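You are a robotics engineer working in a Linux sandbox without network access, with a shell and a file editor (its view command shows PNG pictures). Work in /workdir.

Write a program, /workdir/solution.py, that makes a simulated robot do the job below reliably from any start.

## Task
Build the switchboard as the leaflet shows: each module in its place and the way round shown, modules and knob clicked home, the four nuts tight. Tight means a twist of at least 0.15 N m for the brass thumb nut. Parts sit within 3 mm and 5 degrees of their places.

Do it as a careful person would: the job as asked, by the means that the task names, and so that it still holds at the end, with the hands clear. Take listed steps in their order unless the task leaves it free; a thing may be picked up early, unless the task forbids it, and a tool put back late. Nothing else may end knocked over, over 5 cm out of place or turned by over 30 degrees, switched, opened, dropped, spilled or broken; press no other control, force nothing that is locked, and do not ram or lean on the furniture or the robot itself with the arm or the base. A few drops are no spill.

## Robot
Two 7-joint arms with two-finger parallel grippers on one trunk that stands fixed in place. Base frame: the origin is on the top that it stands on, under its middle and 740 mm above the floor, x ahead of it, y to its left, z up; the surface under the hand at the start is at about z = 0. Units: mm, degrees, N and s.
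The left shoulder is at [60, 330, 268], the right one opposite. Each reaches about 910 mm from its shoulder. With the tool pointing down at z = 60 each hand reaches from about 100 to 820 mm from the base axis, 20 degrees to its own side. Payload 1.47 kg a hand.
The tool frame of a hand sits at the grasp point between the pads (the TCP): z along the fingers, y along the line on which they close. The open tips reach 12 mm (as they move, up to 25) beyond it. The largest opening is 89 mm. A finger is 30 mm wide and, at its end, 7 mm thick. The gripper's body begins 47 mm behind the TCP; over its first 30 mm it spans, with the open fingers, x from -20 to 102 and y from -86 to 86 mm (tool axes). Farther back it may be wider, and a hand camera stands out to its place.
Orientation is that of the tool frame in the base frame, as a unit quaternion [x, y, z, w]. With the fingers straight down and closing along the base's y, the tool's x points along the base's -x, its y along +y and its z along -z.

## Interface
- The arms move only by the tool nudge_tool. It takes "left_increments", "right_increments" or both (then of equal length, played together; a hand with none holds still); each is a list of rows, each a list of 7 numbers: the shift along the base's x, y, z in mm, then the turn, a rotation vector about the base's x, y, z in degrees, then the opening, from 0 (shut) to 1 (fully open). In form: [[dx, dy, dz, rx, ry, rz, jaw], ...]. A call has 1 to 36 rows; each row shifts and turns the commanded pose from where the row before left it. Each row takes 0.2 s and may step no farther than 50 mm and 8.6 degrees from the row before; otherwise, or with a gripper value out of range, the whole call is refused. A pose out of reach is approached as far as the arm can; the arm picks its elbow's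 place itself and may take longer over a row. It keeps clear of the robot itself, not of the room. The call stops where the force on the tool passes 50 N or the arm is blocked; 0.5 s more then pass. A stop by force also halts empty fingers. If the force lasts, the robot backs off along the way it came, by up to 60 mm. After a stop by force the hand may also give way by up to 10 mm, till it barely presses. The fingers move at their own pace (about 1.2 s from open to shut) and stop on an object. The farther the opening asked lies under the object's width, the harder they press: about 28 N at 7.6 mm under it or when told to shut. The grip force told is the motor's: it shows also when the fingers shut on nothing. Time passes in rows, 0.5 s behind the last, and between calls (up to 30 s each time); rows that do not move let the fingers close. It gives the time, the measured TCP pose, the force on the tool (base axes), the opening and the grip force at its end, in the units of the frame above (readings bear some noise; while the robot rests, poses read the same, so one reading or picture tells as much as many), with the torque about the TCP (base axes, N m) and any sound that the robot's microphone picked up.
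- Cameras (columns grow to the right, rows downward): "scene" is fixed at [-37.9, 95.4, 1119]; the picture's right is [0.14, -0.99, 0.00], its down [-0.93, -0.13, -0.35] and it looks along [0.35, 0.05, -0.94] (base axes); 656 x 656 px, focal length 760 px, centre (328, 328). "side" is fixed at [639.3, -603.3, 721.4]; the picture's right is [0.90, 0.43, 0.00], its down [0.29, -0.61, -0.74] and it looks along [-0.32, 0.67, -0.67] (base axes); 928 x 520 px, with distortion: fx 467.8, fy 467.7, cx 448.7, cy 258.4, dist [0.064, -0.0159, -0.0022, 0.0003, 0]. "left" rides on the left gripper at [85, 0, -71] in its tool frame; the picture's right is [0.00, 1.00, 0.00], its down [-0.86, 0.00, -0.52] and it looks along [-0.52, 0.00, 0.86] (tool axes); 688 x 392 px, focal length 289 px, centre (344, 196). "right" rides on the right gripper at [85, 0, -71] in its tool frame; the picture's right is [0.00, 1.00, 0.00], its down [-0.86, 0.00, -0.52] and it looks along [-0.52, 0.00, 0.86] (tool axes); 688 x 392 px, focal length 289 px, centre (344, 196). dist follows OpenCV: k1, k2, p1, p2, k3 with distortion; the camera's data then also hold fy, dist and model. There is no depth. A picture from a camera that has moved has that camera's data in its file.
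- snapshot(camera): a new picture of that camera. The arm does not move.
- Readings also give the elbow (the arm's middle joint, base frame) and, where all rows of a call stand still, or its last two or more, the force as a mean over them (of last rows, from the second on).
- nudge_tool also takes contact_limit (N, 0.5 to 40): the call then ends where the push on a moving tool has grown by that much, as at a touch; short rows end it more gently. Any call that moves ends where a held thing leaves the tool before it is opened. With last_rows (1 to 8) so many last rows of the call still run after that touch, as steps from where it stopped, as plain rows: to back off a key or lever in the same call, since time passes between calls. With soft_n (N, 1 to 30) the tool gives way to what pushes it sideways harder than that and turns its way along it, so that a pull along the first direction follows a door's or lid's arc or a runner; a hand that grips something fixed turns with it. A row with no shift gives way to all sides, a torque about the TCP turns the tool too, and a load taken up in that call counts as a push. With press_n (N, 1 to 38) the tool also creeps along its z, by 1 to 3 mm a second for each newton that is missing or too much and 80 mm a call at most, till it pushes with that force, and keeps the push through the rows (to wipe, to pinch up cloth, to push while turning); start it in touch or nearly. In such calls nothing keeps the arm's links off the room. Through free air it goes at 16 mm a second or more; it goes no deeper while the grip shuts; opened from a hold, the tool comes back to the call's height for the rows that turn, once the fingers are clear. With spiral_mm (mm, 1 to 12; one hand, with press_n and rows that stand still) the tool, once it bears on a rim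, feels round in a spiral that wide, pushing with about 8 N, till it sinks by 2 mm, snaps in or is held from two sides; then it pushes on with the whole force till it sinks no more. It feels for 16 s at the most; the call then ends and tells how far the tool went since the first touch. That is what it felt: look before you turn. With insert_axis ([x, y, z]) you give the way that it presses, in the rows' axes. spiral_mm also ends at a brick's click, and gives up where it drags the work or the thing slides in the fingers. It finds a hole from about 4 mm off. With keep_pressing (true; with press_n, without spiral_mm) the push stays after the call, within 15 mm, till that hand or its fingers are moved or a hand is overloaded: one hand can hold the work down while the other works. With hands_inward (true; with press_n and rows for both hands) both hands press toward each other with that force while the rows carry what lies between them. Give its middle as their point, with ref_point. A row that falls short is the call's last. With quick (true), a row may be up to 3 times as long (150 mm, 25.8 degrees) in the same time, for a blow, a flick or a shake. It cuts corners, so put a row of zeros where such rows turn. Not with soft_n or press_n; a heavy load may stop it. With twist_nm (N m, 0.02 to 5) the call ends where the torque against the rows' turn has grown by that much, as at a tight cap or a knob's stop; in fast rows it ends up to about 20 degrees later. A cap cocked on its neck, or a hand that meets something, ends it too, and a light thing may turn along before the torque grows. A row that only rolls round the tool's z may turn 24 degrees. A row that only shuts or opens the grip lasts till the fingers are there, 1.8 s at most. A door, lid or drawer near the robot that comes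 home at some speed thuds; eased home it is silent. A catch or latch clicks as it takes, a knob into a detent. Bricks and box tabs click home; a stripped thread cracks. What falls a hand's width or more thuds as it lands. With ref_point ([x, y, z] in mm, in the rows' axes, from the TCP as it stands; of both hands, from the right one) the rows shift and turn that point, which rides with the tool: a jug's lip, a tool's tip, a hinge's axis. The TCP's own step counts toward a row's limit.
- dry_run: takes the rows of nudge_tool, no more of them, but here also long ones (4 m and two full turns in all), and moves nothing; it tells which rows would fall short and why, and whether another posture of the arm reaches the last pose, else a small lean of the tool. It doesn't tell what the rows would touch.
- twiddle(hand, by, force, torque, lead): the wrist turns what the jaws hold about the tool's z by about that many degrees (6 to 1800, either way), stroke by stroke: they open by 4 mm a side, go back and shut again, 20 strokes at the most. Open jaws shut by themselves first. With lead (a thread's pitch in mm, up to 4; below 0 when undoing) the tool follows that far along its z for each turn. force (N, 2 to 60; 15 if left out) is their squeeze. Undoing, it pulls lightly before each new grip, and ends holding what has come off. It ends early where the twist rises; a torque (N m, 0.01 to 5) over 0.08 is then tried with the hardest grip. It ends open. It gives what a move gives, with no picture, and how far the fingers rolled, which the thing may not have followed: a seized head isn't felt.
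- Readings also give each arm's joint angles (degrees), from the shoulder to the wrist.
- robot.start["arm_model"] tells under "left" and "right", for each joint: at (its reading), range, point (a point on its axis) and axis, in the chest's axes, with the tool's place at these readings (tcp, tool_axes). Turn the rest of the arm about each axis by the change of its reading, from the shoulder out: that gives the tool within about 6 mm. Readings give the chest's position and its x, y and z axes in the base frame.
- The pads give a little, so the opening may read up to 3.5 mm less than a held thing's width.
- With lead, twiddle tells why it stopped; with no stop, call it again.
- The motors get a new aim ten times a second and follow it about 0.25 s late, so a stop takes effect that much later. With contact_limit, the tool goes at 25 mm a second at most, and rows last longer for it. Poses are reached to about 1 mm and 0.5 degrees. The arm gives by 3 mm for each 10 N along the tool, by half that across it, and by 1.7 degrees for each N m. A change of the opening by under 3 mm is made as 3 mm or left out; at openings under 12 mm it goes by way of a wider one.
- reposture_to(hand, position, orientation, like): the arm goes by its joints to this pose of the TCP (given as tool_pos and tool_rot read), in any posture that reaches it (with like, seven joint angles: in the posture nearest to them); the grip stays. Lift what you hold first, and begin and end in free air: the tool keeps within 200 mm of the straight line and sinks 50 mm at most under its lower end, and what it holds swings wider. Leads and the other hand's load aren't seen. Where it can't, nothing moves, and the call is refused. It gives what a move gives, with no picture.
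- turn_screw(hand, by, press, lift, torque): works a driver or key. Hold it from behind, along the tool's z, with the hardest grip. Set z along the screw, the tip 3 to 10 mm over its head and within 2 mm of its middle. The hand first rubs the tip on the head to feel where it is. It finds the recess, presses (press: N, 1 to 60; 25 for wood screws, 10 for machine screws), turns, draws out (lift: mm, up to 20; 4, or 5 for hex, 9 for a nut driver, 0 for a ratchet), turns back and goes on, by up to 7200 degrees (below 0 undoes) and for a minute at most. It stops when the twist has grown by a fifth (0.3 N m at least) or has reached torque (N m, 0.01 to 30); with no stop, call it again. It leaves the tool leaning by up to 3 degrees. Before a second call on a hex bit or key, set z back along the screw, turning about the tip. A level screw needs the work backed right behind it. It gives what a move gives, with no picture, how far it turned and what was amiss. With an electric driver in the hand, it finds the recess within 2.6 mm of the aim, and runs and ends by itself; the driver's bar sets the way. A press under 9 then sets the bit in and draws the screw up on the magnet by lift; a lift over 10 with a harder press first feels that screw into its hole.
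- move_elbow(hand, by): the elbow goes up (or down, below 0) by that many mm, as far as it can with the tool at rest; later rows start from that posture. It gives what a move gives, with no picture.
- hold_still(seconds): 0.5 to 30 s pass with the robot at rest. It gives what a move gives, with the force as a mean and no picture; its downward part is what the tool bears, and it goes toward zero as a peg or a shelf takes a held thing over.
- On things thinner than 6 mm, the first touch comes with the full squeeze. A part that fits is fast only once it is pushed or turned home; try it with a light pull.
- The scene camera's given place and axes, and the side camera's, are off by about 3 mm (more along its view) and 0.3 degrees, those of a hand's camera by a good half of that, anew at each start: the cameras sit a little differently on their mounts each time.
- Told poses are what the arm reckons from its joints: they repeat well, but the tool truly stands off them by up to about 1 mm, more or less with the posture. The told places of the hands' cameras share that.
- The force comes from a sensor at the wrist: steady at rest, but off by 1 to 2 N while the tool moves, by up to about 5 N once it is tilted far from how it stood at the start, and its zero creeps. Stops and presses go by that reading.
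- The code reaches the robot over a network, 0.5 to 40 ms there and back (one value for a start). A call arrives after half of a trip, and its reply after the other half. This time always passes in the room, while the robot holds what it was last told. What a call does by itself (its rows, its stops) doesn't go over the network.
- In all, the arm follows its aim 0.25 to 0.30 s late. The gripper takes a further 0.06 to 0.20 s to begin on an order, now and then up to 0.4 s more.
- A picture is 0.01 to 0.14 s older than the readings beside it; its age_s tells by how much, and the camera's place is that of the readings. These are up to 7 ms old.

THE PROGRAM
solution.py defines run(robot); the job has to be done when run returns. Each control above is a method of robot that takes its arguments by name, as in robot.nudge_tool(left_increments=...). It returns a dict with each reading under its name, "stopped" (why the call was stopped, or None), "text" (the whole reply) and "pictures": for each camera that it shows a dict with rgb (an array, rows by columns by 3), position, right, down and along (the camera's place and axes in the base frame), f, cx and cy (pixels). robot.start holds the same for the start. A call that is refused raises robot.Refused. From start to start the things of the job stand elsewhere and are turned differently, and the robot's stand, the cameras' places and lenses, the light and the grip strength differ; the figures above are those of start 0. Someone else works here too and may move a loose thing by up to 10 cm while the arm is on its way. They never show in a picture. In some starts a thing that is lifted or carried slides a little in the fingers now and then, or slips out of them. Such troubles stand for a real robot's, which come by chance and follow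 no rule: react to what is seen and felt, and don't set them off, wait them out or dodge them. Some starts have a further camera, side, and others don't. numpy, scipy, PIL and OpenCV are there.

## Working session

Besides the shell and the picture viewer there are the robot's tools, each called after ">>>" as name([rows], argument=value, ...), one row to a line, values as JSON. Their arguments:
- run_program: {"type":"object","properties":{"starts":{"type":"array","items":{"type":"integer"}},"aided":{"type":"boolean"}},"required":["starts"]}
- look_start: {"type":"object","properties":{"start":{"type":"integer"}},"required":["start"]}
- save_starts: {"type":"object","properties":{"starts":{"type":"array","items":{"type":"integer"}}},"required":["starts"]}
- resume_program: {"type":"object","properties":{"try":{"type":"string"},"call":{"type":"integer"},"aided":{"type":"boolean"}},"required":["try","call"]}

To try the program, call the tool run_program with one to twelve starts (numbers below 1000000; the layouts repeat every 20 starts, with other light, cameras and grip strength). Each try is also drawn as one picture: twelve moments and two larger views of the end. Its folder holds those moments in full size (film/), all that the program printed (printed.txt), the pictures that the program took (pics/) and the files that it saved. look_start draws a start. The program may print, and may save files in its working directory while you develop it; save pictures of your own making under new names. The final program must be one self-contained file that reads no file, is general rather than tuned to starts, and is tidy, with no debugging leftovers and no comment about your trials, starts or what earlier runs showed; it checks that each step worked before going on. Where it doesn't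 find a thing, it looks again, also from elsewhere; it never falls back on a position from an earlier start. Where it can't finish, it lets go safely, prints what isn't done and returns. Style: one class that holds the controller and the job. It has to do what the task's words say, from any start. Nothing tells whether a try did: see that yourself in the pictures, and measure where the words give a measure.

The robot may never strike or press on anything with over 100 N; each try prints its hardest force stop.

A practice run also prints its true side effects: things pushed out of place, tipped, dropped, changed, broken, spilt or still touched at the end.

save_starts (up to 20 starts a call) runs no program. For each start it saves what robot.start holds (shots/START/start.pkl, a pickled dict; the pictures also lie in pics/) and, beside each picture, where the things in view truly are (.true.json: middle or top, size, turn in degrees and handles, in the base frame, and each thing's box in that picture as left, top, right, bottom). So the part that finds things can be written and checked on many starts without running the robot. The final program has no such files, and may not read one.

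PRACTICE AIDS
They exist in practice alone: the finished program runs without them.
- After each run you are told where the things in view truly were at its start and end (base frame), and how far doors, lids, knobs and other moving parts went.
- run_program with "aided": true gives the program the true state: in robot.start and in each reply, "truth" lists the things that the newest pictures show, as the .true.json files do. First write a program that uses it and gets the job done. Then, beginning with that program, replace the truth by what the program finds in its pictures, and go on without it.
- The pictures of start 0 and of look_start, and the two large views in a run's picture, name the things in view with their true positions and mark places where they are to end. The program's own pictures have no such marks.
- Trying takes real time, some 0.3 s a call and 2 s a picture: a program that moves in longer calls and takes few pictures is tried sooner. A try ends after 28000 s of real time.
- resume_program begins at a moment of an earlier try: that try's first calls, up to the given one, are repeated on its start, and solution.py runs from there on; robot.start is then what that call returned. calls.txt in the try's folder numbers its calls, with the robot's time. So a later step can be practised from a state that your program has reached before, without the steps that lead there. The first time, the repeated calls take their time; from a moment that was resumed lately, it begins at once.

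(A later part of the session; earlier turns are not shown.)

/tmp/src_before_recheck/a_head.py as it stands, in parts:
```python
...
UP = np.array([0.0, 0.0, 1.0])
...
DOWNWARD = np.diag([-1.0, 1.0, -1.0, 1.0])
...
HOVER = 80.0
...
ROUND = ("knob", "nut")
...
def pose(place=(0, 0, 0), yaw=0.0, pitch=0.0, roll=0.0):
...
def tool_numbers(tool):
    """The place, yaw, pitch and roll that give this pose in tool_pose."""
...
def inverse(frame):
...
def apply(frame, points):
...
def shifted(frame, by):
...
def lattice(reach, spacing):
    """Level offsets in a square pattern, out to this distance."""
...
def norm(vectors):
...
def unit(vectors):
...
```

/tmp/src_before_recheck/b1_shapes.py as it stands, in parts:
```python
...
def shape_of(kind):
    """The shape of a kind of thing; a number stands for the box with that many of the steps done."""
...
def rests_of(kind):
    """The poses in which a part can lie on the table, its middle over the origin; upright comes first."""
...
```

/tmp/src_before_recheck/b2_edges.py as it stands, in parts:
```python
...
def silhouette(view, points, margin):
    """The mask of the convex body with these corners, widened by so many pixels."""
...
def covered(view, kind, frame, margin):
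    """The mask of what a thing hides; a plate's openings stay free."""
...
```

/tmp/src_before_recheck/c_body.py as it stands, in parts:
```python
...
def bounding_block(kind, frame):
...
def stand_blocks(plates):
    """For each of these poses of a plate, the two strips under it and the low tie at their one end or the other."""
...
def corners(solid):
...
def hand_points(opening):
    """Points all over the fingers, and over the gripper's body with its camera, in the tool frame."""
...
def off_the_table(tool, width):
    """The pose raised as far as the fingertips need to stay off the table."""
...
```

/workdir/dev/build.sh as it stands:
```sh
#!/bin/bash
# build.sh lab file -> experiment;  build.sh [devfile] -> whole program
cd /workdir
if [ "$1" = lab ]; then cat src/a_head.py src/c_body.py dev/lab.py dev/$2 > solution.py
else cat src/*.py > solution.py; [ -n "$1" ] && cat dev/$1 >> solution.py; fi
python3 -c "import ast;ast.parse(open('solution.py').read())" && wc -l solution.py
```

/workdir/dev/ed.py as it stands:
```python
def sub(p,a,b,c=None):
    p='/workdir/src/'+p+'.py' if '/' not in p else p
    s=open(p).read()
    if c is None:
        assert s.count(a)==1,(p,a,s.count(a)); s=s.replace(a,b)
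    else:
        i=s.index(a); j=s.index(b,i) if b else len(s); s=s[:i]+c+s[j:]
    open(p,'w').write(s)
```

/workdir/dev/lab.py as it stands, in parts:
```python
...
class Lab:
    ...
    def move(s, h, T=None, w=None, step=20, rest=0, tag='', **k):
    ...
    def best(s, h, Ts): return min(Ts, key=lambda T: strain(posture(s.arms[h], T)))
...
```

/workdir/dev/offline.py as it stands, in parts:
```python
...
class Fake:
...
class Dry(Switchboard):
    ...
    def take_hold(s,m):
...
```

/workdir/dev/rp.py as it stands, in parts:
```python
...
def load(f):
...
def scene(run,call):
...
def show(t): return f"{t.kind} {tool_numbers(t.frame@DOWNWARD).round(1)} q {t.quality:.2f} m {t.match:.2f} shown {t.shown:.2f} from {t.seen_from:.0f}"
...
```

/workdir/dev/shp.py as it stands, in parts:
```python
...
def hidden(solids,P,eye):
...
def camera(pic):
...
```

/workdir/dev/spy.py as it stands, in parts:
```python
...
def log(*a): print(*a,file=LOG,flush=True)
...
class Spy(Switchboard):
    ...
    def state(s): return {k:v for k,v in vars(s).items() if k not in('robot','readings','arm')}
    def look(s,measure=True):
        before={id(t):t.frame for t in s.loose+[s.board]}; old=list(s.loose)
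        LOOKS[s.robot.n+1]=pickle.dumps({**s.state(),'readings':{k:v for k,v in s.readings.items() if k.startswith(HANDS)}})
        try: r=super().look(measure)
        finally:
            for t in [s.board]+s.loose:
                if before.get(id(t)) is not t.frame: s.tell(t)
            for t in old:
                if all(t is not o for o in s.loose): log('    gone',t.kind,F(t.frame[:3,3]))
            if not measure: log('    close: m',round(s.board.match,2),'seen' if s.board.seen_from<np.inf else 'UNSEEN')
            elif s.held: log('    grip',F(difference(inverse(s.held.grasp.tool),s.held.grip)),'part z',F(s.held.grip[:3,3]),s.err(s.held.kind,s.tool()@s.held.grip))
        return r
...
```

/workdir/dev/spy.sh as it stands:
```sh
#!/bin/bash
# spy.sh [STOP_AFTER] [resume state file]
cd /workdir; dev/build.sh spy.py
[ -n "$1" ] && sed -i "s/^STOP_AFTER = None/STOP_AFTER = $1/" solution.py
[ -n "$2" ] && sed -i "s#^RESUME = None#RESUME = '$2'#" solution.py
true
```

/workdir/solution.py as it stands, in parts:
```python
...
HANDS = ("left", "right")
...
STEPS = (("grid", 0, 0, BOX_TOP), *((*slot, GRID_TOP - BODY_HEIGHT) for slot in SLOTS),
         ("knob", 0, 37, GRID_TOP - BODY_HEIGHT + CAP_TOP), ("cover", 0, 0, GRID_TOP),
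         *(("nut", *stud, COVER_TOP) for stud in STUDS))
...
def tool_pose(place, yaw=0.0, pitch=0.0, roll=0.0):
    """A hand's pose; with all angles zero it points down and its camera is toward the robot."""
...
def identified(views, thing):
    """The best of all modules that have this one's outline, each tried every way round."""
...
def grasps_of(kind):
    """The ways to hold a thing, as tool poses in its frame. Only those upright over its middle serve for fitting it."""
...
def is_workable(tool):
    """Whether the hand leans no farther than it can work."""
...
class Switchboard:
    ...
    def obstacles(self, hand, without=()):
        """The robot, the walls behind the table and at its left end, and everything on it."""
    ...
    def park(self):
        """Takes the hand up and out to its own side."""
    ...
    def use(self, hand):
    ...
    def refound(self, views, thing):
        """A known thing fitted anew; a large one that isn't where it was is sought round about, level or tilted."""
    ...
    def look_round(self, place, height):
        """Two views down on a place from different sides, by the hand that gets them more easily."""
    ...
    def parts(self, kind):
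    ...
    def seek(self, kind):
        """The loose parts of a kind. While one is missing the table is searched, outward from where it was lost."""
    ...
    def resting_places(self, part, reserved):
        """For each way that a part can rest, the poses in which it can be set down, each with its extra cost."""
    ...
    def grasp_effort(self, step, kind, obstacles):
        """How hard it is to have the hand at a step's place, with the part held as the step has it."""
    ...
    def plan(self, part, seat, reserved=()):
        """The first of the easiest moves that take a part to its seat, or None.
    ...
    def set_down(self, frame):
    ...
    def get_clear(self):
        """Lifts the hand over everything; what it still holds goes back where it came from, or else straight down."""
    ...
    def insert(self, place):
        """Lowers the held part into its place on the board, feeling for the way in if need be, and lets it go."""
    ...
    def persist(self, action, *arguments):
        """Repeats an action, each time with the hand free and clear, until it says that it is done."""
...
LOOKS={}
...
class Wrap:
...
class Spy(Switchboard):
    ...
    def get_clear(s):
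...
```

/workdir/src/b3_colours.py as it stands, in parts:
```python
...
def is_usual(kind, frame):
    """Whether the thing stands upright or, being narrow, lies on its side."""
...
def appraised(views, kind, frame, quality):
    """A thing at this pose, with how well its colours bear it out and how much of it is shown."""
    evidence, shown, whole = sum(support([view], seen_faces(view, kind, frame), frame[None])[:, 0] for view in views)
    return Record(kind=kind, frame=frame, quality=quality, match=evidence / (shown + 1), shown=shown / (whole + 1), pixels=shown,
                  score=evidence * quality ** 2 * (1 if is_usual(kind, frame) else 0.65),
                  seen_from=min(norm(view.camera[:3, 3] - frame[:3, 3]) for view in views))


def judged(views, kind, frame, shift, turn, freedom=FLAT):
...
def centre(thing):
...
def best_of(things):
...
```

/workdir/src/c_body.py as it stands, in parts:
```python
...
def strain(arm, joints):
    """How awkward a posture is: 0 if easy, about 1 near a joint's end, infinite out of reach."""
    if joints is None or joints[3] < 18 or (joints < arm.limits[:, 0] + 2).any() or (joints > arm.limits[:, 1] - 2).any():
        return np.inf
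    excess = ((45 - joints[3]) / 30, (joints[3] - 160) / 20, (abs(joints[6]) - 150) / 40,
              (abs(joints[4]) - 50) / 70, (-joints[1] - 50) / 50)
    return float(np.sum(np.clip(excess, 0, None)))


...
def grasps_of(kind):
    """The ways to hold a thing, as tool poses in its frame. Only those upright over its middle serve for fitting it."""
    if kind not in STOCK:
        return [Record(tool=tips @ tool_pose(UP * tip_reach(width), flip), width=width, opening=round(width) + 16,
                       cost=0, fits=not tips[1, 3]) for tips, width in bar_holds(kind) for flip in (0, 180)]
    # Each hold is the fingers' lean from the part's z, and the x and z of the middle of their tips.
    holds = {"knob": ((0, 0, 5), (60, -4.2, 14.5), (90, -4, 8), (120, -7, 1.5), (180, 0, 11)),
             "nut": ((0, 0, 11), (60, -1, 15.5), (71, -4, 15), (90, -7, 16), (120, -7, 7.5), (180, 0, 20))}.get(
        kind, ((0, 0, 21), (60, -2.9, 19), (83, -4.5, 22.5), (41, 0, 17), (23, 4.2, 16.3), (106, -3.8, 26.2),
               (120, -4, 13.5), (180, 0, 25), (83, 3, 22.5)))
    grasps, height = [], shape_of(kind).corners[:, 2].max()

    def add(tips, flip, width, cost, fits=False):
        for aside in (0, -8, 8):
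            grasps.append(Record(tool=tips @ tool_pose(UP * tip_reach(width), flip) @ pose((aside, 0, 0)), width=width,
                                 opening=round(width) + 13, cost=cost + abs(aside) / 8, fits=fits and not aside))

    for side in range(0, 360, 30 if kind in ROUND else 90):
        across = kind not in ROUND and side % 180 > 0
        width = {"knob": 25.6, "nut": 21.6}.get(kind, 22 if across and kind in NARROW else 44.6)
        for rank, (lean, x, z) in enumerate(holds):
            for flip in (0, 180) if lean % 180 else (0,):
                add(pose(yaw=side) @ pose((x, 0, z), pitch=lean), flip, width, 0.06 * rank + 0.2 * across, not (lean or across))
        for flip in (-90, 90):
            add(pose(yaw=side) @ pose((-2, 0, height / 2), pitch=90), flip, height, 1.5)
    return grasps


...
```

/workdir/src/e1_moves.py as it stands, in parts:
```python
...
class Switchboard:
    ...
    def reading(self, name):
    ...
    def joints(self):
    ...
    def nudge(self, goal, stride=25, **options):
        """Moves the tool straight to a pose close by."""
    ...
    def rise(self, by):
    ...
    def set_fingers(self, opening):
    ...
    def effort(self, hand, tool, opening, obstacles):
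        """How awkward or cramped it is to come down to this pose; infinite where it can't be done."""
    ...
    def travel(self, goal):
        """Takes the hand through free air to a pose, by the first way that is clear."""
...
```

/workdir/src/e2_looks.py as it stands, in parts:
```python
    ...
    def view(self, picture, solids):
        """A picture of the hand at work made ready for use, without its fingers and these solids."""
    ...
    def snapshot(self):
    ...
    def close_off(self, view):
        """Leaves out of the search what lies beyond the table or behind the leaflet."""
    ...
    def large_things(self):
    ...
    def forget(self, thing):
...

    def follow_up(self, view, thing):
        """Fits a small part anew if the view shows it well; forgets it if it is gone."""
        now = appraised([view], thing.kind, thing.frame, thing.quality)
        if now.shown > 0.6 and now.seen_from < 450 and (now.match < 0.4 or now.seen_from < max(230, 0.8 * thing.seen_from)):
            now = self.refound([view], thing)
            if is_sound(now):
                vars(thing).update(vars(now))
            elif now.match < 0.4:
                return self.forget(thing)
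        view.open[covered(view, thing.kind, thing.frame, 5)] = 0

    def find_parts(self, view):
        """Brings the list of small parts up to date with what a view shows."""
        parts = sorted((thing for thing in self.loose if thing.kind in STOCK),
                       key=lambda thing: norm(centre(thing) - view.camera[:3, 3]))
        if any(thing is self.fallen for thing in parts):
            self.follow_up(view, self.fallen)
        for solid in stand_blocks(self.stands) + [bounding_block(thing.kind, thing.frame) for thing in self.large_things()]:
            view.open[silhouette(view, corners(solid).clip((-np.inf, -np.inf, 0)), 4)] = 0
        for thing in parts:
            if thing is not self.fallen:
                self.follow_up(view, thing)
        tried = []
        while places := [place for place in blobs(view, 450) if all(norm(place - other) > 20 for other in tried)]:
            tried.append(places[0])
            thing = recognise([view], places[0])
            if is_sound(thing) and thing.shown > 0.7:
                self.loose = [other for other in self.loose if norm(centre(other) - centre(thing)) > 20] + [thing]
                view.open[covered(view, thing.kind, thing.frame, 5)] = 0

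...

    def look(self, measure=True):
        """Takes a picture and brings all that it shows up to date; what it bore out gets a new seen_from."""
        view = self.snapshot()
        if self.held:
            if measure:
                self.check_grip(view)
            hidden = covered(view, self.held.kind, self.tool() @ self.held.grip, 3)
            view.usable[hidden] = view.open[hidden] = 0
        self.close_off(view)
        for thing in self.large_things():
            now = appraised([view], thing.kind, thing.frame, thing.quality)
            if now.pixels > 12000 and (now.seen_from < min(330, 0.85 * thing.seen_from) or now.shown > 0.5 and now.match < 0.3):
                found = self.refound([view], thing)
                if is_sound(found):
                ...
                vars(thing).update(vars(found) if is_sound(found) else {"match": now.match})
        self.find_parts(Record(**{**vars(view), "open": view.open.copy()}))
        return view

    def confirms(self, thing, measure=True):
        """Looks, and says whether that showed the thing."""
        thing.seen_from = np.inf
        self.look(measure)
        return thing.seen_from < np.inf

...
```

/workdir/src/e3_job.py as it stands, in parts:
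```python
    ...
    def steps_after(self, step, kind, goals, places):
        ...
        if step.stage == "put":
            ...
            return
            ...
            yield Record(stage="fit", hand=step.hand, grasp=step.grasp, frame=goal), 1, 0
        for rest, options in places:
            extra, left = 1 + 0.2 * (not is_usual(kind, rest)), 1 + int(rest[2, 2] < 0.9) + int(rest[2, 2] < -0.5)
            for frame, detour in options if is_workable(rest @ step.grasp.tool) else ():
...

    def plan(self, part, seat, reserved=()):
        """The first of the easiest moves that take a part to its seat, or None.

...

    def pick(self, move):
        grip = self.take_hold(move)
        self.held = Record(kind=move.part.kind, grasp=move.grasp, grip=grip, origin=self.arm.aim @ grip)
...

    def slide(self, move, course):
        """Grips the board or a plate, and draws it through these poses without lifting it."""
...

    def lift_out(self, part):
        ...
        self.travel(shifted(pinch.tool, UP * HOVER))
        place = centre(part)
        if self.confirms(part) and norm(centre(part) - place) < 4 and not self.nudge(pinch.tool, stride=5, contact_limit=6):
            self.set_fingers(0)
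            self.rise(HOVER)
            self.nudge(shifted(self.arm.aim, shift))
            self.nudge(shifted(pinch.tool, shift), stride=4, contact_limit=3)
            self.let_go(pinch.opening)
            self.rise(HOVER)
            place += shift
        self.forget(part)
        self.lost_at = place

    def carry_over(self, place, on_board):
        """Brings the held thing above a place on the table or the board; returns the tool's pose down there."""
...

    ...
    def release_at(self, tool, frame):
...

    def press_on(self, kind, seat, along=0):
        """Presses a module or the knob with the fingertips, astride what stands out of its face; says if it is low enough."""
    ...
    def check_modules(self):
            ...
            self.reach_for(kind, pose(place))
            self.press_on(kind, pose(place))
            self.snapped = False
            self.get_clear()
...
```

```bash
cd /workdir/dev; cat > t30.py <<'EOF'
"""nuts: upright against upside down, raw scores"""
from rp import *
from multiprocessing import Pool
cv2.setNumThreads(1)
def one(a):
    run,call,ps=a; s,pic=scene(run,call); v=s.snapshot(); out=[]
    s.close_off(v)
    for t in s.large_things(): v.open[covered(v,t.kind,t.frame,3)]=0
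    for p in ps:
        p=np.array([*p,0]); sc=[]
        for i in (0,2):
            t=best_of(judged([v],'nut',shifted(rests_of('nut')[i],p+o),3,6) for o in lattice(4,4)); sc.append(t)
        d=v.camera[:3,3]-p-UP*15
        truth='down' if run=='026_start19' and call>690 and p[0]<215 and p[1]>12 else 'up'
        out.append((truth,np.degrees(np.arccos(unit(d)[2])),norm(d),sc[1].score/.65/max(sc[0].score,1e-3),sc[0].quality,sc[1].quality,sc[0].match,sc[1].match,sc[0].shown,run,call,p[:2].round()))
    return out
if __name__=='__main__':
    C={}
    for d in sys.argv[1:]:
        run=os.path.basename(d); last=None; L=pickle.load(open(d+'/looks.pkl','rb'))
        for l in open(d+'/log.txt'):
            if l.endswith(' snapshot\n'): last=int(l.split()[0][1:])
            m=re.match(r'    nut at (.*) q .* from (\d+)',l)
            if m and last in L:
                x=list(map(float,m[1].split()))
                if abs(x[4])<5 and abs(abs(x[5])-90)>85 and x[2]<25: C.setdefault((run,last),[]).append(x[:2])
    R=[r for o in Pool(2).map(one,[(*k,v) for k,v in C.items()]) for r in o]
    pickle.dump(R,open('/tmp/t30.pkl','wb'))
    for truth in ('up','down'):
        for lo,hi in ((0,10),(10,18),(18,28),(28,40),(40,90)):
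            x=sorted((r for r in R if r[0]==truth and lo<=r[1]<hi),key=lambda r:r[3])
            if x: print(truth,lo,hi,len(x),[round(float(x[int((len(x)-1)*q)][3]),2) for q in (0,.1,.5,.9,.97,1)],x[-1 if truth=='up' else 0][-3:])
EOF
time OMP_NUM_THREADS=1 python t30.py ../runs/024* ../runs/025* ../runs/026*
```

```text
up 0 10 11 [0.15, 0.22, 0.31, 0.39, 0.39, 0.44] ('025_start12', 674, array([449., 411.]))
up 10 18 17 [0.1, 0.1, 0.24, 0.35, 0.48, 1.19] ('026_start19', 522, array([185.,  17.]))
up 18 28 82 [0.12, 0.13, 0.18, 0.28, 0.33, 2.63] ('026_start19', 831, array([300.,  70.]))
up 28 40 110 [0.07, 0.1, 0.17, 0.27, 0.35, 0.73] ('026_start19', 315, array([474.,  26.]))
up 40 90 168 [0.07, 0.09, 0.13, 0.19, 0.23, 0.31] ('026_start19', 7, array([438., 160.]))
down 0 10 1 [0.52, 0.52, 0.52, 0.52, 0.52, 0.52] ('026_start19', 727, array([184.,  16.]))
down 10 18 11 [0.55, 0.57, 1.0, 1.24, 1.24, 1.28] ('026_start19', 771, array([201.,  52.]))
down 18 28 8 [1.18, 1.18, 1.81, 2.57, 2.57, 2.88] ('026_start19', 741, array([200.,  52.]))
down 28 40 1 [1.85, 1.85, 1.85, 1.85, 1.85, 1.85] ('026_start19', 804, array([193.,  51.]))
real	0m54.004s
user	1m38.005s
sys	0m3.313s
```

```bash
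cd /workdir/dev; python - <<'EOF'
from ed import sub
sub('b3_colours','''    """A thing at this pose, with how well its colours bear it out and how much of it is shown."""
''','''    """A thing at this pose, with how well its colours bear it out and how much of it is shown.

    Unusual poses score less, but for those of a nut, which then has many faint edges.
    """
''')
sub('b3_colours','(1 if is_usual(kind, frame) else 0.65),','(1 if is_usual(kind, frame) else 1.8 if kind == "nut" else 0.65),')
sub('c_body','''(abs(joints[4]) - 50) / 70, (-joints[1] - 50) / 50)''','''(abs(joints[4]) - 50) / 70, (25 - joints[5]) / 15, (-joints[1] - 50) / 50)''')
sub('c_body',"about 1 near a joint's end, infinite","about 1 near a joint's end or a straight wrist, infinite")
sub('e2_looks','''    def follow_up(self, view, thing):
''','            now = self.refound','''    def follow_up(self, view, thing, least_shown=0.6):
        """Fits a small part anew if the view shows it well; forgets it if it is gone."""
        now = appraised([view], thing.kind, thing.frame, thing.quality)
        if now.shown > least_shown and now.seen_from < 450 and (now.match < 0.4 or now.seen_from < max(230, 0.8 * thing.seen_from)):
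''')
sub('e2_looks','''    def find_parts(self, view):
        """Brings the list of small parts up to date with what a view shows."""
''','''    def find_parts(self, view, wanted=None):
        """Brings the list of small parts up to date with what a view shows; the wanted one may be partly hidden."""
''')
sub('e2_looks','''        for solid in stand_blocks(self.stands) + [bounding_block(thing.kind, thing.frame) for thing in self.large_things()]:
''','        tried = []','''        for points in [corners(solid).clip((-np.inf, -np.inf, 0)) for solid in stand_blocks(self.stands)] + [
                apply(thing.frame, shape_of(thing.kind).corners) for thing in self.large_things()]:
            view.open[silhouette(view, points, 5)] = 0
        for thing in parts:
            if thing is not self.fallen:
                self.follow_up(view, thing, 0.3 if thing is wanted else 0.6)
''')
sub('e2_looks','def look(self, measure=True):','def look(self, wanted=None, measure=True):')
sub('e2_looks','"open": view.open.copy()}))','"open": view.open.copy()}), wanted)')
sub('e2_looks','        self.look(measure)\n','        self.look(thing, measure)\n')
sub('e3_job','''        place = centre(part)
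        if self.confirms(part)''','    def carry_over','''        place = centre(part)
        if not self.confirms(part) or norm(centre(part) - place) > 4 or self.nudge(pinch.tool, stride=5, contact_limit=6):
            self.forget(part)
            raise RuntimeError(f"the {part.kind} couldn't be pinched")
        self.set_fingers(0)
        self.lift(part, Record(width=self.reading("width"), opening=pinch.opening), inverse(pinch.tool) @ part.frame)
        self.travel(shifted(self.arm.aim, shift))
        self.release_at(shifted(pinch.tool, shift), shifted(part.frame, shift))

''')
sub('e3_job','''    def pick(self, move):
''','    def slide(self','''    def lift(self, part, grasp, grip):
        self.held = Record(kind=part.kind, grasp=grasp, grip=grip, origin=self.arm.aim @ grip)
        self.forget(part)
        self.rise(HOVER)

    def pick(self, move):
        self.lift(move.part, move.grasp, self.take_hold(move))

''')
sub('e3_job','''            self.press_on(kind, pose(place))
''','''            if not any(self.press_on(kind, pose(place), along) for along in (0, 3, -3)):
                self.faults.append(f"a {kind} was jolted and isn't home")
''')
sub('e3_job','def press_on(self, kind, seat, along=0):','def press_on(self, kind, seat, along):')
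sub('./spy.py','def look(s,measure=True):','def look(s,wanted=None,measure=True):')
sub('./spy.py','super().look(measure)','super().look(wanted,measure)')
sub('./offline.py','def look(s,measure=True):','def look(s,wanted=None,measure=True):')
EOF
cat > t31.py <<'EOF'
"""replay whole looks: t31 run call[:x,y of the wanted] ..."""
from rp import *
run=sys.argv[1]
for a in sys.argv[2:]:
    call=int(a.split(':')[0]); s,pic=scene(run,call); w=[t for t in s.loose if t.seen_from==np.inf]; w=w[0] if len(w)==1 else None
    before={id(t):t.frame for t in s.loose}; b=w and tool_numbers(w.frame@DOWNWARD).round()
    s.look(w); print(call,b,'->',[show(t) for t in s.loose if before.get(id(t)) is not t.frame])
EOF
python t31.py 026_start19 522 694 698 700 705 727 737 741 745 752 754 757 764 771 804 831
```

```text
522 None -> ['nut [396.1  37.7   0.   -2.4  -0.    0. ] q 0.83 m 0.85 shown 1.00 from 340', 'nut [ 477.6   23.8    0.  -159.7   -0.     0. ] q 0.84 m 0.72 shown 1.00 from 392', 'nut [184.1  13.6  22.  -23.7   0.  180. ] q 0.69 m 0.91 shown 0.70 from 273']
694 None -> ['nut [ 181.9   15.5   22.  -151.5    0.   180. ] q 0.57 m 0.95 shown 0.80 from 263']
698 [182.  16.   0. -34.  -0.   0.] -> ['nut [182.3  13.8  22.  -11.    0.  180. ] q 0.62 m 0.67 shown 0.62 from 191']
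700 None -> ['nut [183.7  14.4  22.  -28.1   0.  180. ] q 0.64 m 0.92 shown 0.72 from 265']
705 None -> []
727 [183.  16.   0. -23.  -0.   0.] -> ['nut [183.8  15.8   0.  -22.8  -0.    0. ] q 0.73 m 0.80 shown 0.86 from 216']
737 None -> ['nut [200.7  50.8  22.    7.5   0.  180. ] q 0.73 m 0.81 shown 1.00 from 292']
741 [201.  51.  22.   7.   0. 180.] -> ['nut [199.4  51.7  22.    7.4   0.  180. ] q 0.48 m 0.62 shown 0.97 from 175']
745 [200.  52.   0. -38.  -0.   0.] -> ['nut [198.2  51.9  22.    9.6   0.  180. ] q 0.65 m 0.79 shown 0.99 from 186']
752 [198.  52.   0. -36.  -0.   0.] -> ['nut [199.6  52.5  22.   11.8   0.  180. ] q 0.50 m 0.80 shown 0.57 from 186']
754 None -> ['nut [199.2  50.4  22.  176.6   0.  180. ] q 0.57 m 0.91 shown 1.00 from 266']
757 [201.  53.   0.   6.  -0.   0.] -> ['nut [197.8  52.1  22.   -6.3   0.  180. ] q 0.48 m 0.61 shown 0.99 from 183']
764 [198.  52.   0.   6.  -0.   0.] -> ['nut [ 197.5   52.    22.  -178.7    0.   180. ] q 0.43 m 0.57 shown 0.99 from 183']
771 None -> ['nut [ 199.    50.4   22.  -156.5    0.   180. ] q 0.56 m 0.89 shown 1.00 from 266']
804 [194.  53.  22.  36.   0. 180.] -> ['nut [193.1  50.8  22.   37.1   0.  180. ] q 0.45 m 0.65 shown 1.00 from 176']
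831 [302.  73.   0.   5.  -0.   0.] -> ['nut [300.5  70.4  22.  167.8   0.  180. ] q 0.60 m 0.58 shown 1.00 from 186']
```

```bash
cd /workdir/dev; cat > e17.py <<'EOF'

class Flip(Spy):
    def step_to(s,part,want):
        obs={h:s.obstacles(h,[part]) for h in HANDS}; places=s.resting_places(part,()); best=[]
        for hand,g in product(HANDS,grasps_of(part.kind)):
            if not is_workable(part.frame@g.tool) or g.cost>.9: continue
            for rest,options in places:
                if want(rest) and is_workable(rest@g.tool): best+=[(g.cost+d+.2*(hand!=s.hand)+abs((rest@g.tool)[2,1]),hand,g,f) for f,d in options]
        best.sort(key=lambda b:b[0]); cache={}
        for c,hand,g,f in best:
            if (hand,id(g)) not in cache: cache[hand,id(g)]=s.grasp_effort(Record(stage='pick',hand=hand,grasp=g,frame=part.frame),part.kind,obs[hand])
            if cache[hand,id(g)]<1 and s.grasp_effort(Record(stage='put',hand=hand,grasp=g,frame=f),part.kind,obs[hand])<1:
                m=Record(part=part,hand=hand,grasp=g,frame=f,stage='put',whole_cost=c); s.pick(m); s.set_down(f); return s.loose[-1]
        raise RuntimeError('no move')
    def overturn(s,kind,p):
        part=min(s.seek(kind),key=lambda t:norm(centre(t)-p[0])); p[0]=centre(part)
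        log('OVERTURN',kind,F(part.frame[2,2]))
        up=part.frame[2,2]>.9
        part=s.step_to(part,(lambda r:abs(r[2,2])<.9) if up else (lambda r:r[2,2]<-.9)); p[0]=centre(part)
        return not up
    def right(s,kind,p):
        part=min(s.seek(kind),key=lambda t:norm(centre(t)-p[0])); p[0]=centre(part)
        log('RIGHT',kind,F(part.frame[2,2])); seat=next(pose(pl) for k,*pl in STEPS if k==kind)
        m=s.plan(part,seat)
        if part.frame[2,2]>.9: s.use(m.hand); s.travel(shifted(part.frame@m.grasp.tool,UP*HOVER)); s.confirms(part); return part.frame[2,2]>.9
        s.pick(m); s.set_down(m.frame); p[0]=m.frame[:3,3]
    def tries(s,f,*a):
        s.failures=[]
        for _ in range(7):
            try:
                s.get_clear()
                if f(*a): return
            except RuntimeError as e: log('SETBACK',repr(e)); print(e)
    def build(s):
        s.persist(s.survey,cycle((300,)))
        s.board.frame=pose((400,-400*np.sign(s.board.frame[1,3]),0)) if 0 else s.board.frame
        for kind in ('nut','knob'):
            p=[np.array([430.,0,0])]; s.tries(s.overturn,kind,p)
            part=min(s.parts(kind),key=lambda t:norm(centre(t)-p[0])); keep=part.frame.copy()
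            log('PICTURES',kind,F(p[0]))
            for h in (280,220): list(s.look_round(p[0],h))
            for yaw in range(120,300,60):
                with suppress(RuntimeError): s.travel(tool_pose((*p[0][:2],110),yaw)); s.look()
            if kind=='knob': s.parts(kind)[0].frame=keep; s.refound=lambda v,t:identified(v,t) if t.kind=='knob' and t.frame[2,2]<-.9 else Spy.refound(s,v,t)
            s.tries(s.right,kind,p)
        s.get_clear(); s.park()
def run(robot):
    s=Flip(Wrap(robot))
    try: s.build()
    except Exception: print(traceback.format_exc()[-700:]); log(traceback.format_exc())
    pickle.dump(LOOKS,open('looks.pkl','wb')); log('END')
EOF
cd ..; dev/spy.sh; cat dev/e17.py >> solution.py; cd dev; cat > /tmp/tf.py <<'EOF'
import sys; sys.path.insert(0,'/workdir/dev')
from offline import *
log=print
F=lambda a,n=1:np.round(a,n)
Spy=Dry
exec(open('/workdir/dev/e17.py').read().split('def run(')[0])
for n in (4,9):
    d=Flip(Fake(n)); d.n=n; d.seed=0; d.out=[]
    d.take_hold=lambda m,d=d:(setattr(m,'whole_cost',getattr(m,'whole_cost',0)),Dry.take_hold(d,m))[1]
    d.build(); print(d.out)
EOF
python /tmp/tf.py
```

```text
1945 solution.py
OVERTURN nut 1.0
SETBACK RuntimeError('no move')
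no move
OVERTURN nut 1.0
SETBACK RuntimeError('no move')
no move
OVERTURN nut 1.0
SETBACK RuntimeError('no move')
no move
OVERTURN nut 1.0
SETBACK RuntimeError('no move')
no move
OVERTURN nut 1.0
SETBACK RuntimeError('no move')
no move
OVERTURN nut 1.0
SETBACK RuntimeError('no move')
no move
OVERTURN nut 1.0
SETBACK RuntimeError('no move')
no move
PICTURES nut [ 417.4 -195.8   13. ]
RIGHT nut 1.0Traceback (most recent call last):
  File "/tmp/tf.py", line 10, in <module>
    d.build(); print(d.out)
    ~~~~~~~^^
  File "<string>", line 45, in build
  File "<string>", line 32, in tries
  File "<string>", line 25, in right
AttributeError: 'NoneType' object has no attribute 'hand'
```

```bash
cd /workdir/dev; sed -i "s/id(g)\]<1 and/id(g)]<2 and/; s/part.kind,obs\[hand\])<1:/part.kind,obs[hand])<2:/; s/seat=next(pose(pl) for k,\*pl in STEPS if k==kind)/seat=max((pose(pl) for k,*pl in STEPS if k==kind),key=lambda T:(s.board.frame@T)[0,3])/" e17.py; python - <<'EOF'
from sol import *
for kind in ROUND:
    R=rests_of(kind)
    for i,r in enumerate(R): print(kind,i,r[2].round(2),sum(is_workable(r@g.tool) for g in grasps_of(kind)),[sum(is_workable(r@g.tool) and is_workable(q@g.tool) for g in grasps_of(kind)) for q in R])
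EOF
python /tmp/tf.py 2>&1 | uniq | head -30
```

```text
knob 0 [0. 0. 1. 0.] 72 [np.int64(72), np.int64(9), np.int64(0)]
knob 1 [ 1.    0.    0.   12.93] 78 [np.int64(9), np.int64(78), np.int64(9)]
knob 2 [-0.  0. -1. 16.] 72 [np.int64(0), np.int64(9), np.int64(72)]
nut 0 [0. 0. 1. 0.] 72 [np.int64(72), np.int64(9), np.int64(0), np.int64(9)]
nut 1 [ 1.    0.    0.   10.94] 96 [np.int64(9), np.int64(96), np.int64(9), np.int64(87)]
nut 2 [-0.  0. -1. 22.] 72 [np.int64(0), np.int64(9), np.int64(72), np.int64(0)]
nut 3 [0.95 0.   0.32 6.97] 87 [np.int64(9), np.int64(87), np.int64(0), np.int64(87)]
OVERTURN nut 1.0
SETBACK RuntimeError('no move')
no move
OVERTURN nut 1.0
SETBACK RuntimeError('no move')
no move
OVERTURN nut 1.0
SETBACK RuntimeError('no move')
no move
OVERTURN nut 1.0
SETBACK RuntimeError('no move')
no move
OVERTURN nut 1.0
SETBACK RuntimeError('no move')
no move
OVERTURN nut 1.0
SETBACK RuntimeError('no move')
no move
OVERTURN nut 1.0
SETBACK RuntimeError('no move')
no move
PICTURES nut [ 417.4 -195.8   13. ]
RIGHT nut 1.0
OVERTURN knob 1.0
SETBACK RuntimeError('no move')
no move
OVERTURN knob 1.0
SETBACK RuntimeError('no move')
no move
OVERTURN knob 1.0
```

```bash
cd /workdir/dev; python - <<'EOF'
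from ed import sub
sub('c_body','''opening=round(width) + 13, cost=cost + abs(aside) / 8, fits=fits and not aside))''','''opening=round(width) + 13, cost=cost + abs(aside) / 8, fits=fits and not aside, side=side))''')
sub('c_body','''cost=0, fits=not tips[1, 3])''','''cost=0, fits=not tips[1, 3], side=0)''')
sub('e3_job','''        for rest, options in places:
''','    def plan(','''        rolled = pose(yaw=-step.grasp.side * (kind in ROUND))
        for rest, options in places:
            extra, left = 1 + 0.2 * (not is_usual(kind, rest)), 1 + int(rest[2, 2] < 0.9) + int(rest[2, 2] < -0.5)
            for frame, detour in options if is_workable(rest @ rolled @ step.grasp.tool) else ():
                yield Record(stage="put", hand=step.hand, grasp=step.grasp, frame=frame @ rolled), extra + detour, left

''')
sub('./e17.py','''if want(rest) and is_workable(rest@g.tool): best+=[(g.cost+d+.2*(hand!=s.hand)+abs((rest@g.tool)[2,1]),hand,g,f) for f,d in options]''','''R=pose(yaw=-g.side)
                if want(rest) and is_workable(rest@R@g.tool): best+=[(g.cost+d+.2*(hand!=s.hand)+abs((rest@R@g.tool)[2,1]),hand,g,f@R) for f,d in options]''')
EOF
python /tmp/tf.py 2>&1 | uniq | head -30; python - <<'EOF'
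from sol import *
for kind in ROUND:
    R=rests_of(kind)
    for g in grasps_of(kind):
        if g.side==0 and g.cost<.9:
            o=[]
            for r in R:
                T=r@g.tool; o.append(f"{tool_numbers(T)[4]:4.0f}/{off_the_table(T,g.width)[2,3]-T[2,3]:4.1f}/{apply(off_the_table(T,g.width),hand_points(g.opening)[1])[:,2].min():3.0f}" if is_workable(T) else ' '*13)
            print(kind,round(g.cost,2),*o)
EOF
```

```text
OVERTURN nut 1.0
SETBACK RuntimeError('no move')
no move
OVERTURN nut 1.0
SETBACK RuntimeError('no move')
no move
OVERTURN nut 1.0
SETBACK RuntimeError('no move')
no move
OVERTURN nut 1.0
SETBACK RuntimeError('no move')
no move
OVERTURN nut 1.0
SETBACK RuntimeError('no move')
no move
OVERTURN nut 1.0
SETBACK RuntimeError('no move')
no move
OVERTURN nut 1.0
SETBACK RuntimeError('no move')
no move
PICTURES nut [ 417.4 -195.8   13. ]
RIGHT nut 1.0
OVERTURN knob 1.0
OVERTURN knob 0.0
SETBACK RuntimeError('no move')
no move
OVERTURN knob 0.0
SETBACK RuntimeError('no move')
no move
knob 0.0   -0/ 0.0/ 50                            
knob 0.06   60/ 0.0/ 17  -30/ 0.3/ 37              
knob 0.06                 30/ 0.3/ 41              
knob 0.12                  0/ 0.0/ 54              
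knob 0.12                 -0/ 0.0/ 54              
knob 0.18                 30/ 3.1/ 41              
knob 0.18                -30/ 3.1/ 37   60/ 0.0/ 17
knob 0.24                               -0/ 0.0/ 50
nut 0.0   -0/ 0.0/ 56                                          
nut 0.06   60/ 0.0/ 18  -30/ 0.0/ 38                -11/ 0.0/ 52
nut 0.06                 30/ 0.0/ 42                 11/ 0.0/ 52
nut 0.12                -19/ 0.0/ 45                 -0/ 0.0/ 53
nut 0.12                 19/ 0.0/ 45                  0/ 0.0/ 53
nut 0.18                  0/ 0.0/ 49                 19/ 0.8/ 44
nut 0.18                 -0/ 0.0/ 49                -19/ 0.8/ 44
nut 0.24                 30/ 5.1/ 41                 49/10.0/ 32
nut 0.24                -30/ 5.1/ 37   60/ 0.0/ 17              
nut 0.3                               -0/ 0.0/ 47              
```

```bash
cd /workdir/dev; python - <<'EOF'
from ed import sub
sub('./e17.py',"Record(stage='pick',hand=hand,grasp=g,frame=part.frame)","Record(stage='put',hand=hand,grasp=g,frame=part.frame)")
sub('./e17.py',"        part=s.step_to(part,(lambda r:abs(r[2,2])<.9) if up else (lambda r:r[2,2]<-.9)); p[0]=centre(part)\n        return not up",
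"""        if part.frame[2,2]<-.9: return True
        part=s.step_to(part,(lambda r:abs(r[2,2])<.9) if up else (lambda r:r[2,2]<-.9)); p[0]=centre(part)
        return not up""")
sub('./e17.py',"p=[np.array([430.,0,0])];","p=[centre(max(s.seek(kind),key=lambda t:min(s.effort(h,t.frame@g.tool,35,s.obstacles(h,[t])) for h in HANDS for g in grasps_of(kind) if g.cost==.06)<2))];")
EOF
sed -i 's/for n in (4,9)/for n in (4,9,3,7,15)/' /tmp/tf.py; python /tmp/tf.py 2>&1 | grep -v "^no move" | uniq | tr '\n' ';' | sed 's/OVERTURN/O/g; s/SETBACK RuntimeError//g' | cut -c1-2500
```

```text
O nut 1.0;O nut 0.0;PICTURES nut [480.  -26.9   9. ];RIGHT nut -1.0;RIGHT nut 0.0;RIGHT nut 1.0;O knob 1.0;O knob 0.0;PICTURES knob [460.   53.1   8. ];RIGHT knob -1.0;RIGHT knob 0.0;RIGHT knob 1.0;['nutR~0.2', 'nutR~0.4', 'nutR~4.0', 'nutR~2.3', 'knoR~0.1', 'knoR~0.2', 'knoL~4.6', 'knoL~2.7'];O nut 1.0;O nut 0.3;('no move');O nut 0.3;('no move');O nut 0.3;('no move');O nut 0.3;('no move');O nut 0.3;('no move');O nut 0.3;('no move');PICTURES nut [400.  116.8  11.2];RIGHT nut 0.3;RIGHT nut 1.0;O knob 1.0;O knob 0.0;PICTURES knob [420.  316.8   8. ];RIGHT knob -1.0;RIGHT knob 0.0;RIGHT knob 1.0;['nutR~0.2', 'nutR~3.2', 'knoL~0.4', 'knoL~0.3', 'knoL~4.7', 'knoL~2.8'];O nut 1.0;O nut 0.0;('no move');O nut 0.0;('no move');O nut 0.0;('no move');O nut 0.0;('no move');O nut 0.0;('no move');O nut 0.0;('no move');PICTURES nut [ 340.  -200.6   10.9];RIGHT nut 0.0;RIGHT nut 1.0;O knob 1.0;('no move');O knob 1.0;('no move');O knob 1.0;('no move');O knob 1.0;('no move');O knob 1.0;('no move');O knob 1.0;('no move');O knob 1.0;('no move');PICTURES knob [561. 207.   8.];RIGHT knob 1.0;['nutR~0.3', 'nutL~3.2'];O nut 1.0;O nut 0.0;('no move');O nut 0.0;('no move');O nut 0.0;('no move');O nut 0.0;('no move');O nut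 0.0;('no move');O nut 0.0;('no move');PICTURES nut [320.   -1.6  10.9];RIGHT nut 0.0;RIGHT nut 1.0;O knob 1.0;O knob 0.0;PICTURES knob [420.  198.4   8. ];RIGHT knob -1.0;RIGHT knob 0.0;RIGHT knob 1.0;['nutR~0.1', 'nutL~3.0', 'knoL~0.2', 'knoL~0.4', 'knoL~5.9', 'knoR~2.9'];O nut 1.0;O nut 0.0;('no move');O nut 0.0;('no move');O nut 0.0;('no move');O nut 0.0;('no move');O nut 0.0;('no move');O nut 0.0;('no move');PICTURES nut [400.  174.6  10.9];RIGHT nut 0.0;RIGHT nut 1.0;O knob 1.0;O knob 0.0;PICTURES knob [420.  214.6   8. ];RIGHT knob -1.0;RIGHT knob 0.0;RIGHT knob 1.0;['nutL~0.4', 'nutL~3.0', 'knoL~0.1', 'knoL~0.2', 'knoL~4.9', 'knoL~2.9'];
```

```bash
cd /workdir; dev/spy.sh; cat dev/e17.py >> solution.py
```

```text
1946 solution.py
```

>>> run_program(starts=[4,24,29], aided=true)

```text
start 4: the program ran to its end; ended at 307 s after 140 calls; force stops 0; side effects: none; picture: runs/027_start4/film.png
truly, at the start (base frame, mm): wooden back box middle [246.0, -66.0, 33.0], turned 79.0 degrees; module grid middle [283.0, 216.0, 17.0], turned -91.0 degrees; cover plate middle [253.0, -430.0, 17.0], turned -85.0 degrees; rocker switch module middle [489.0, 292.0, 11.0], turned 167.0 degrees; five-pin socket module middle [461.0, -124.0, 14.0], turned 125.0 degrees; trip breaker module middle [441.0, 400.0, 11.0], turned -70.0 degrees; rocker switch module middle [502.0, 173.0, 11.0], turned 117.0 degrees; five-pin socket module middle [633.0, 212.0, 14.0], turned 57.0 degrees; rocker switch module middle [440.0, 145.0, 11.0], turned 13.0 degrees; rocker switch module middle [491.0, -226.0, 11.0], turned -113.0 degrees; fan regulator module middle [416.0, -262.0, 19.0], turned -110.0 degrees; pilot lamp module middle [401.0, -354.0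, 11.0], turned -176.0 degrees; rocker switch module middle [433.0, -600.0, 11.0], turned 66.0 degrees; charging socket module middle [395.0, -470.0, 14.0], turned -116.0 degrees; rocker switch module middle [474.0, -417.0, 11.0], turned -84.0 degrees; regulator knob middle [460.0, 51.0, 8.0], turned -179.0 degrees
truly, at the end (base frame, mm): 
no move
no move
no move
no move
no move
no move
the fingers didn't close on the nut
the nut wasn't seen where it lay
e 1609, in pick
    self.lift(move.part, move.grasp, self.take_hold(move))
                                     ~~~~~~~~~~~~~~^^^^^^
  File "solution.py", line 1582, in take_hold
    if not self.confirms(part):
           ~~~~~~~~~~~~~^^^^^^
  File "solution.py", line 1292, in confirms
    self.look(thing, measure)
    ~~~~~~~~~^^^^^^^^^^^^^^^^
  File "solution.py", line 1906, in look
    LOOKS[s.robot.n+1]=pickle.dumps({**s.state(),'readings':{k:v for k,v in s.readings.items() if k.startswith(HANDS)}})
                       ~~~~~~~~~~~~^^^^^^^^^^^^^^^^^^^^^^^^^^^^^^^^^^^^^^^^^^^^^^^^^^^^^^^^^^^^^^^^^^^^^^^^^^^^^^^^^^^^^
AttributeError: Can't get local object 'Flip.build.<locals>.<lambda>'

start 24: the program ran to its end; ended at 314 s after 154 calls; force stops 0; side effects: none; picture: runs/027_start24/film.png
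truly, at the start (base frame, mm): wooden back box middle [246.0, -66.0, 33.0], turned 79.0 degrees; module grid middle [283.0, 216.0, 17.0], turned -91.0 degrees; cover plate middle [253.0, -430.0, 17.0], turned -85.0 degrees; rocker switch module middle [489.0, 292.0, 11.0], turned 167.0 degrees; five-pin socket module middle [461.0, -123.0, 14.0], turned 125.0 degrees; trip breaker module middle [440.0, 400.0, 11.0], turned -70.0 degrees; rocker switch module middle [502.0, 173.0, 11.0], turned 117.0 degrees; five-pin socket module middle [633.0, 212.0, 14.0], turned 57.0 degrees; rocker switch module middle [440.0, 145.0, 11.0], turned 13.0 degrees; rocker switch module middle [492.0, -226.0, 11.0], turned -113.0 degrees; fan regulator module middle [416.0, -262.0, 19.0], turned -110.0 degrees; pilot lamp module middle [402.0, -354.0, 11.0], turned -176.0 degrees; rocker switch module middle [434.0, -600.0, 11.0], turned 66.0 degrees; charging socket module middle [395.0, -470.0, 14.0], turned -116.0 degrees; rocker switch module middle [474.0, -417.0, 11.0], turned -84.0 degrees; regulator knob middle [460.0, 52.0, 8.0], turned -178.0 degrees
truly, at the end (base frame, mm): 
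no move
no move
no move
no move
no move
no move
the fingers didn't close on the nut
the nut wasn't seen where it lay
e 1609, in pick
    self.lift(move.part, move.grasp, self.take_hold(move))
                                     ~~~~~~~~~~~~~~^^^^^^
  File "solution.py", line 1582, in take_hold
    if not self.confirms(part):
           ~~~~~~~~~~~~~^^^^^^
  File "solution.py", line 1292, in confirms
    self.look(thing, measure)
    ~~~~~~~~~^^^^^^^^^^^^^^^^
  File "solution.py", line 1906, in look
    LOOKS[s.robot.n+1]=pickle.dumps({**s.state(),'readings':{k:v for k,v in s.readings.items() if k.startswith(HANDS)}})
                       ~~~~~~~~~~~~^^^^^^^^^^^^^^^^^^^^^^^^^^^^^^^^^^^^^^^^^^^^^^^^^^^^^^^^^^^^^^^^^^^^^^^^^^^^^^^^^^^^^
AttributeError: Can't get local object 'Flip.build.<locals>.<lambda>'

start 29: the program ran to its end; ended at 415 s after 182 calls; force stops 0; side effects: none; picture: runs/027_start29/film.png
truly, at the start (base frame, mm): wooden back box middle [230.0, 12.0, 33.0], turned 56.0 degrees; module grid middle [274.0, 348.0, 17.0], turned -93.0 degrees; cover plate middle [278.0, -289.0, 17.0], turned -90.0 degrees; rocker switch module middle [471.0, -199.0, 11.0], turned 15.0 degrees; five-pin socket module middle [492.0, 97.0, 14.0], turned 85.0 degrees; trip breaker module middle [557.0, 395.0, 11.0], turned -20.0 degrees; rocker switch module middle [496.0, 288.0, 11.0], turned 172.0 degrees; five-pin socket module middle [450.0, 534.0, 14.0], turned 8.0 degrees; rocker switch module middle [516.0, 199.0, 11.0], turned -51.0 degrees; rocker switch module middle [536.0, -224.0, 11.0], turned -48.0 degrees; fan regulator module middle [428.0, -127.0, 19.0], turned -46.0 degrees; pilot lamp module middle [478.0, 13.0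, 11.0], turned 75.0 degrees; rocker switch module middle [509.0, -401.0, 11.0], turned 145.0 degrees; charging socket module middle [494.0, -496.0, 14.0], turned 74.0 degrees; rocker switch module middle [311.0, -504.0, 11.0], turned -172.0 degrees; regulator knob middle [407.0, 308.0, 8.0], turned -89.0 degrees
truly, at the end (base frame, mm): wooden back box middle [230.0, 12.0, 33.0], turned 56.0 degrees; module grid middle [274.0, 348.0, 17.0], turned -93.0 degrees; cover plate middle [278.0, -289.0, 17.0], turned -90.0 degrees; rocker switch module middle [471.0, -199.0, 11.0], turned 15.0 degrees; five-pin socket module middle [492.0, 97.0, 14.0], turned 85.0 degrees; trip breaker module middle [557.0, 395.0, 11.0], turned -20.0 degrees; rocker switch module middle [496.0, 288.0, 11.0], turned 172.0 degrees; five-pin socket module middle [450.0, 534.0, 14.0], turned 8.0 degrees; rocker switch module middle [516.0, 199.0, 11.0], turned -51.0 degrees; rocker switch module middle [536.0, -224.0, 11.0], turned -48.0 degrees; fan regulator module middle [428.0, -127.0, 19.0], turned -46.0 degrees; pilot lamp module middle [478.0, 13.0, 11.0], turned 75.0 degrees; rocker switch module middle [509.0, -401.0, 11.0], turned 145.0 degrees; charging socket module middle [494.0, -496.0, 14.0], turned 74.0 degrees; rocker switch module middle [311.0, -504.0, 11.0], turned -172.0 degrees; regulator knob middle [439.0, 377.0, 8.0], turned -143.0 degrees
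the nut wasn't seen where it lay
the nut lies otherwise than it seemed
the nut lies otherwise than it seemed
the nut lies otherwise than it seemed
the nut lies otherwise than it seemed
the fingers didn't close on the knob
the fingers didn't close on the knob
the knob lies otherwise than it seemed
the fingers didn't close on the knob
e 1609, in pick
    self.lift(move.part, move.grasp, self.take_hold(move))
                                     ~~~~~~~~~~~~~~^^^^^^
  File "solution.py", line 1582, in take_hold
    if not self.confirms(part):
           ~~~~~~~~~~~~~^^^^^^
  File "solution.py", line 1292, in confirms
    self.look(thing, measure)
    ~~~~~~~~~^^^^^^^^^^^^^^^^
  File "solution.py", line 1906, in look
    LOOKS[s.robot.n+1]=pickle.dumps({**s.state(),'readings':{k:v for k,v in s.readings.items() if k.startswith(HANDS)}})
                       ~~~~~~~~~~~~^^^^^^^^^^^^^^^^^^^^^^^^^^^^^^^^^^^^^^^^^^^^^^^^^^^^^^^^^^^^^^^^^^^^^^^^^^^^^^^^^^^^^
AttributeError: Can't get local object 'Flip.build.<locals>.<lambda>'
```

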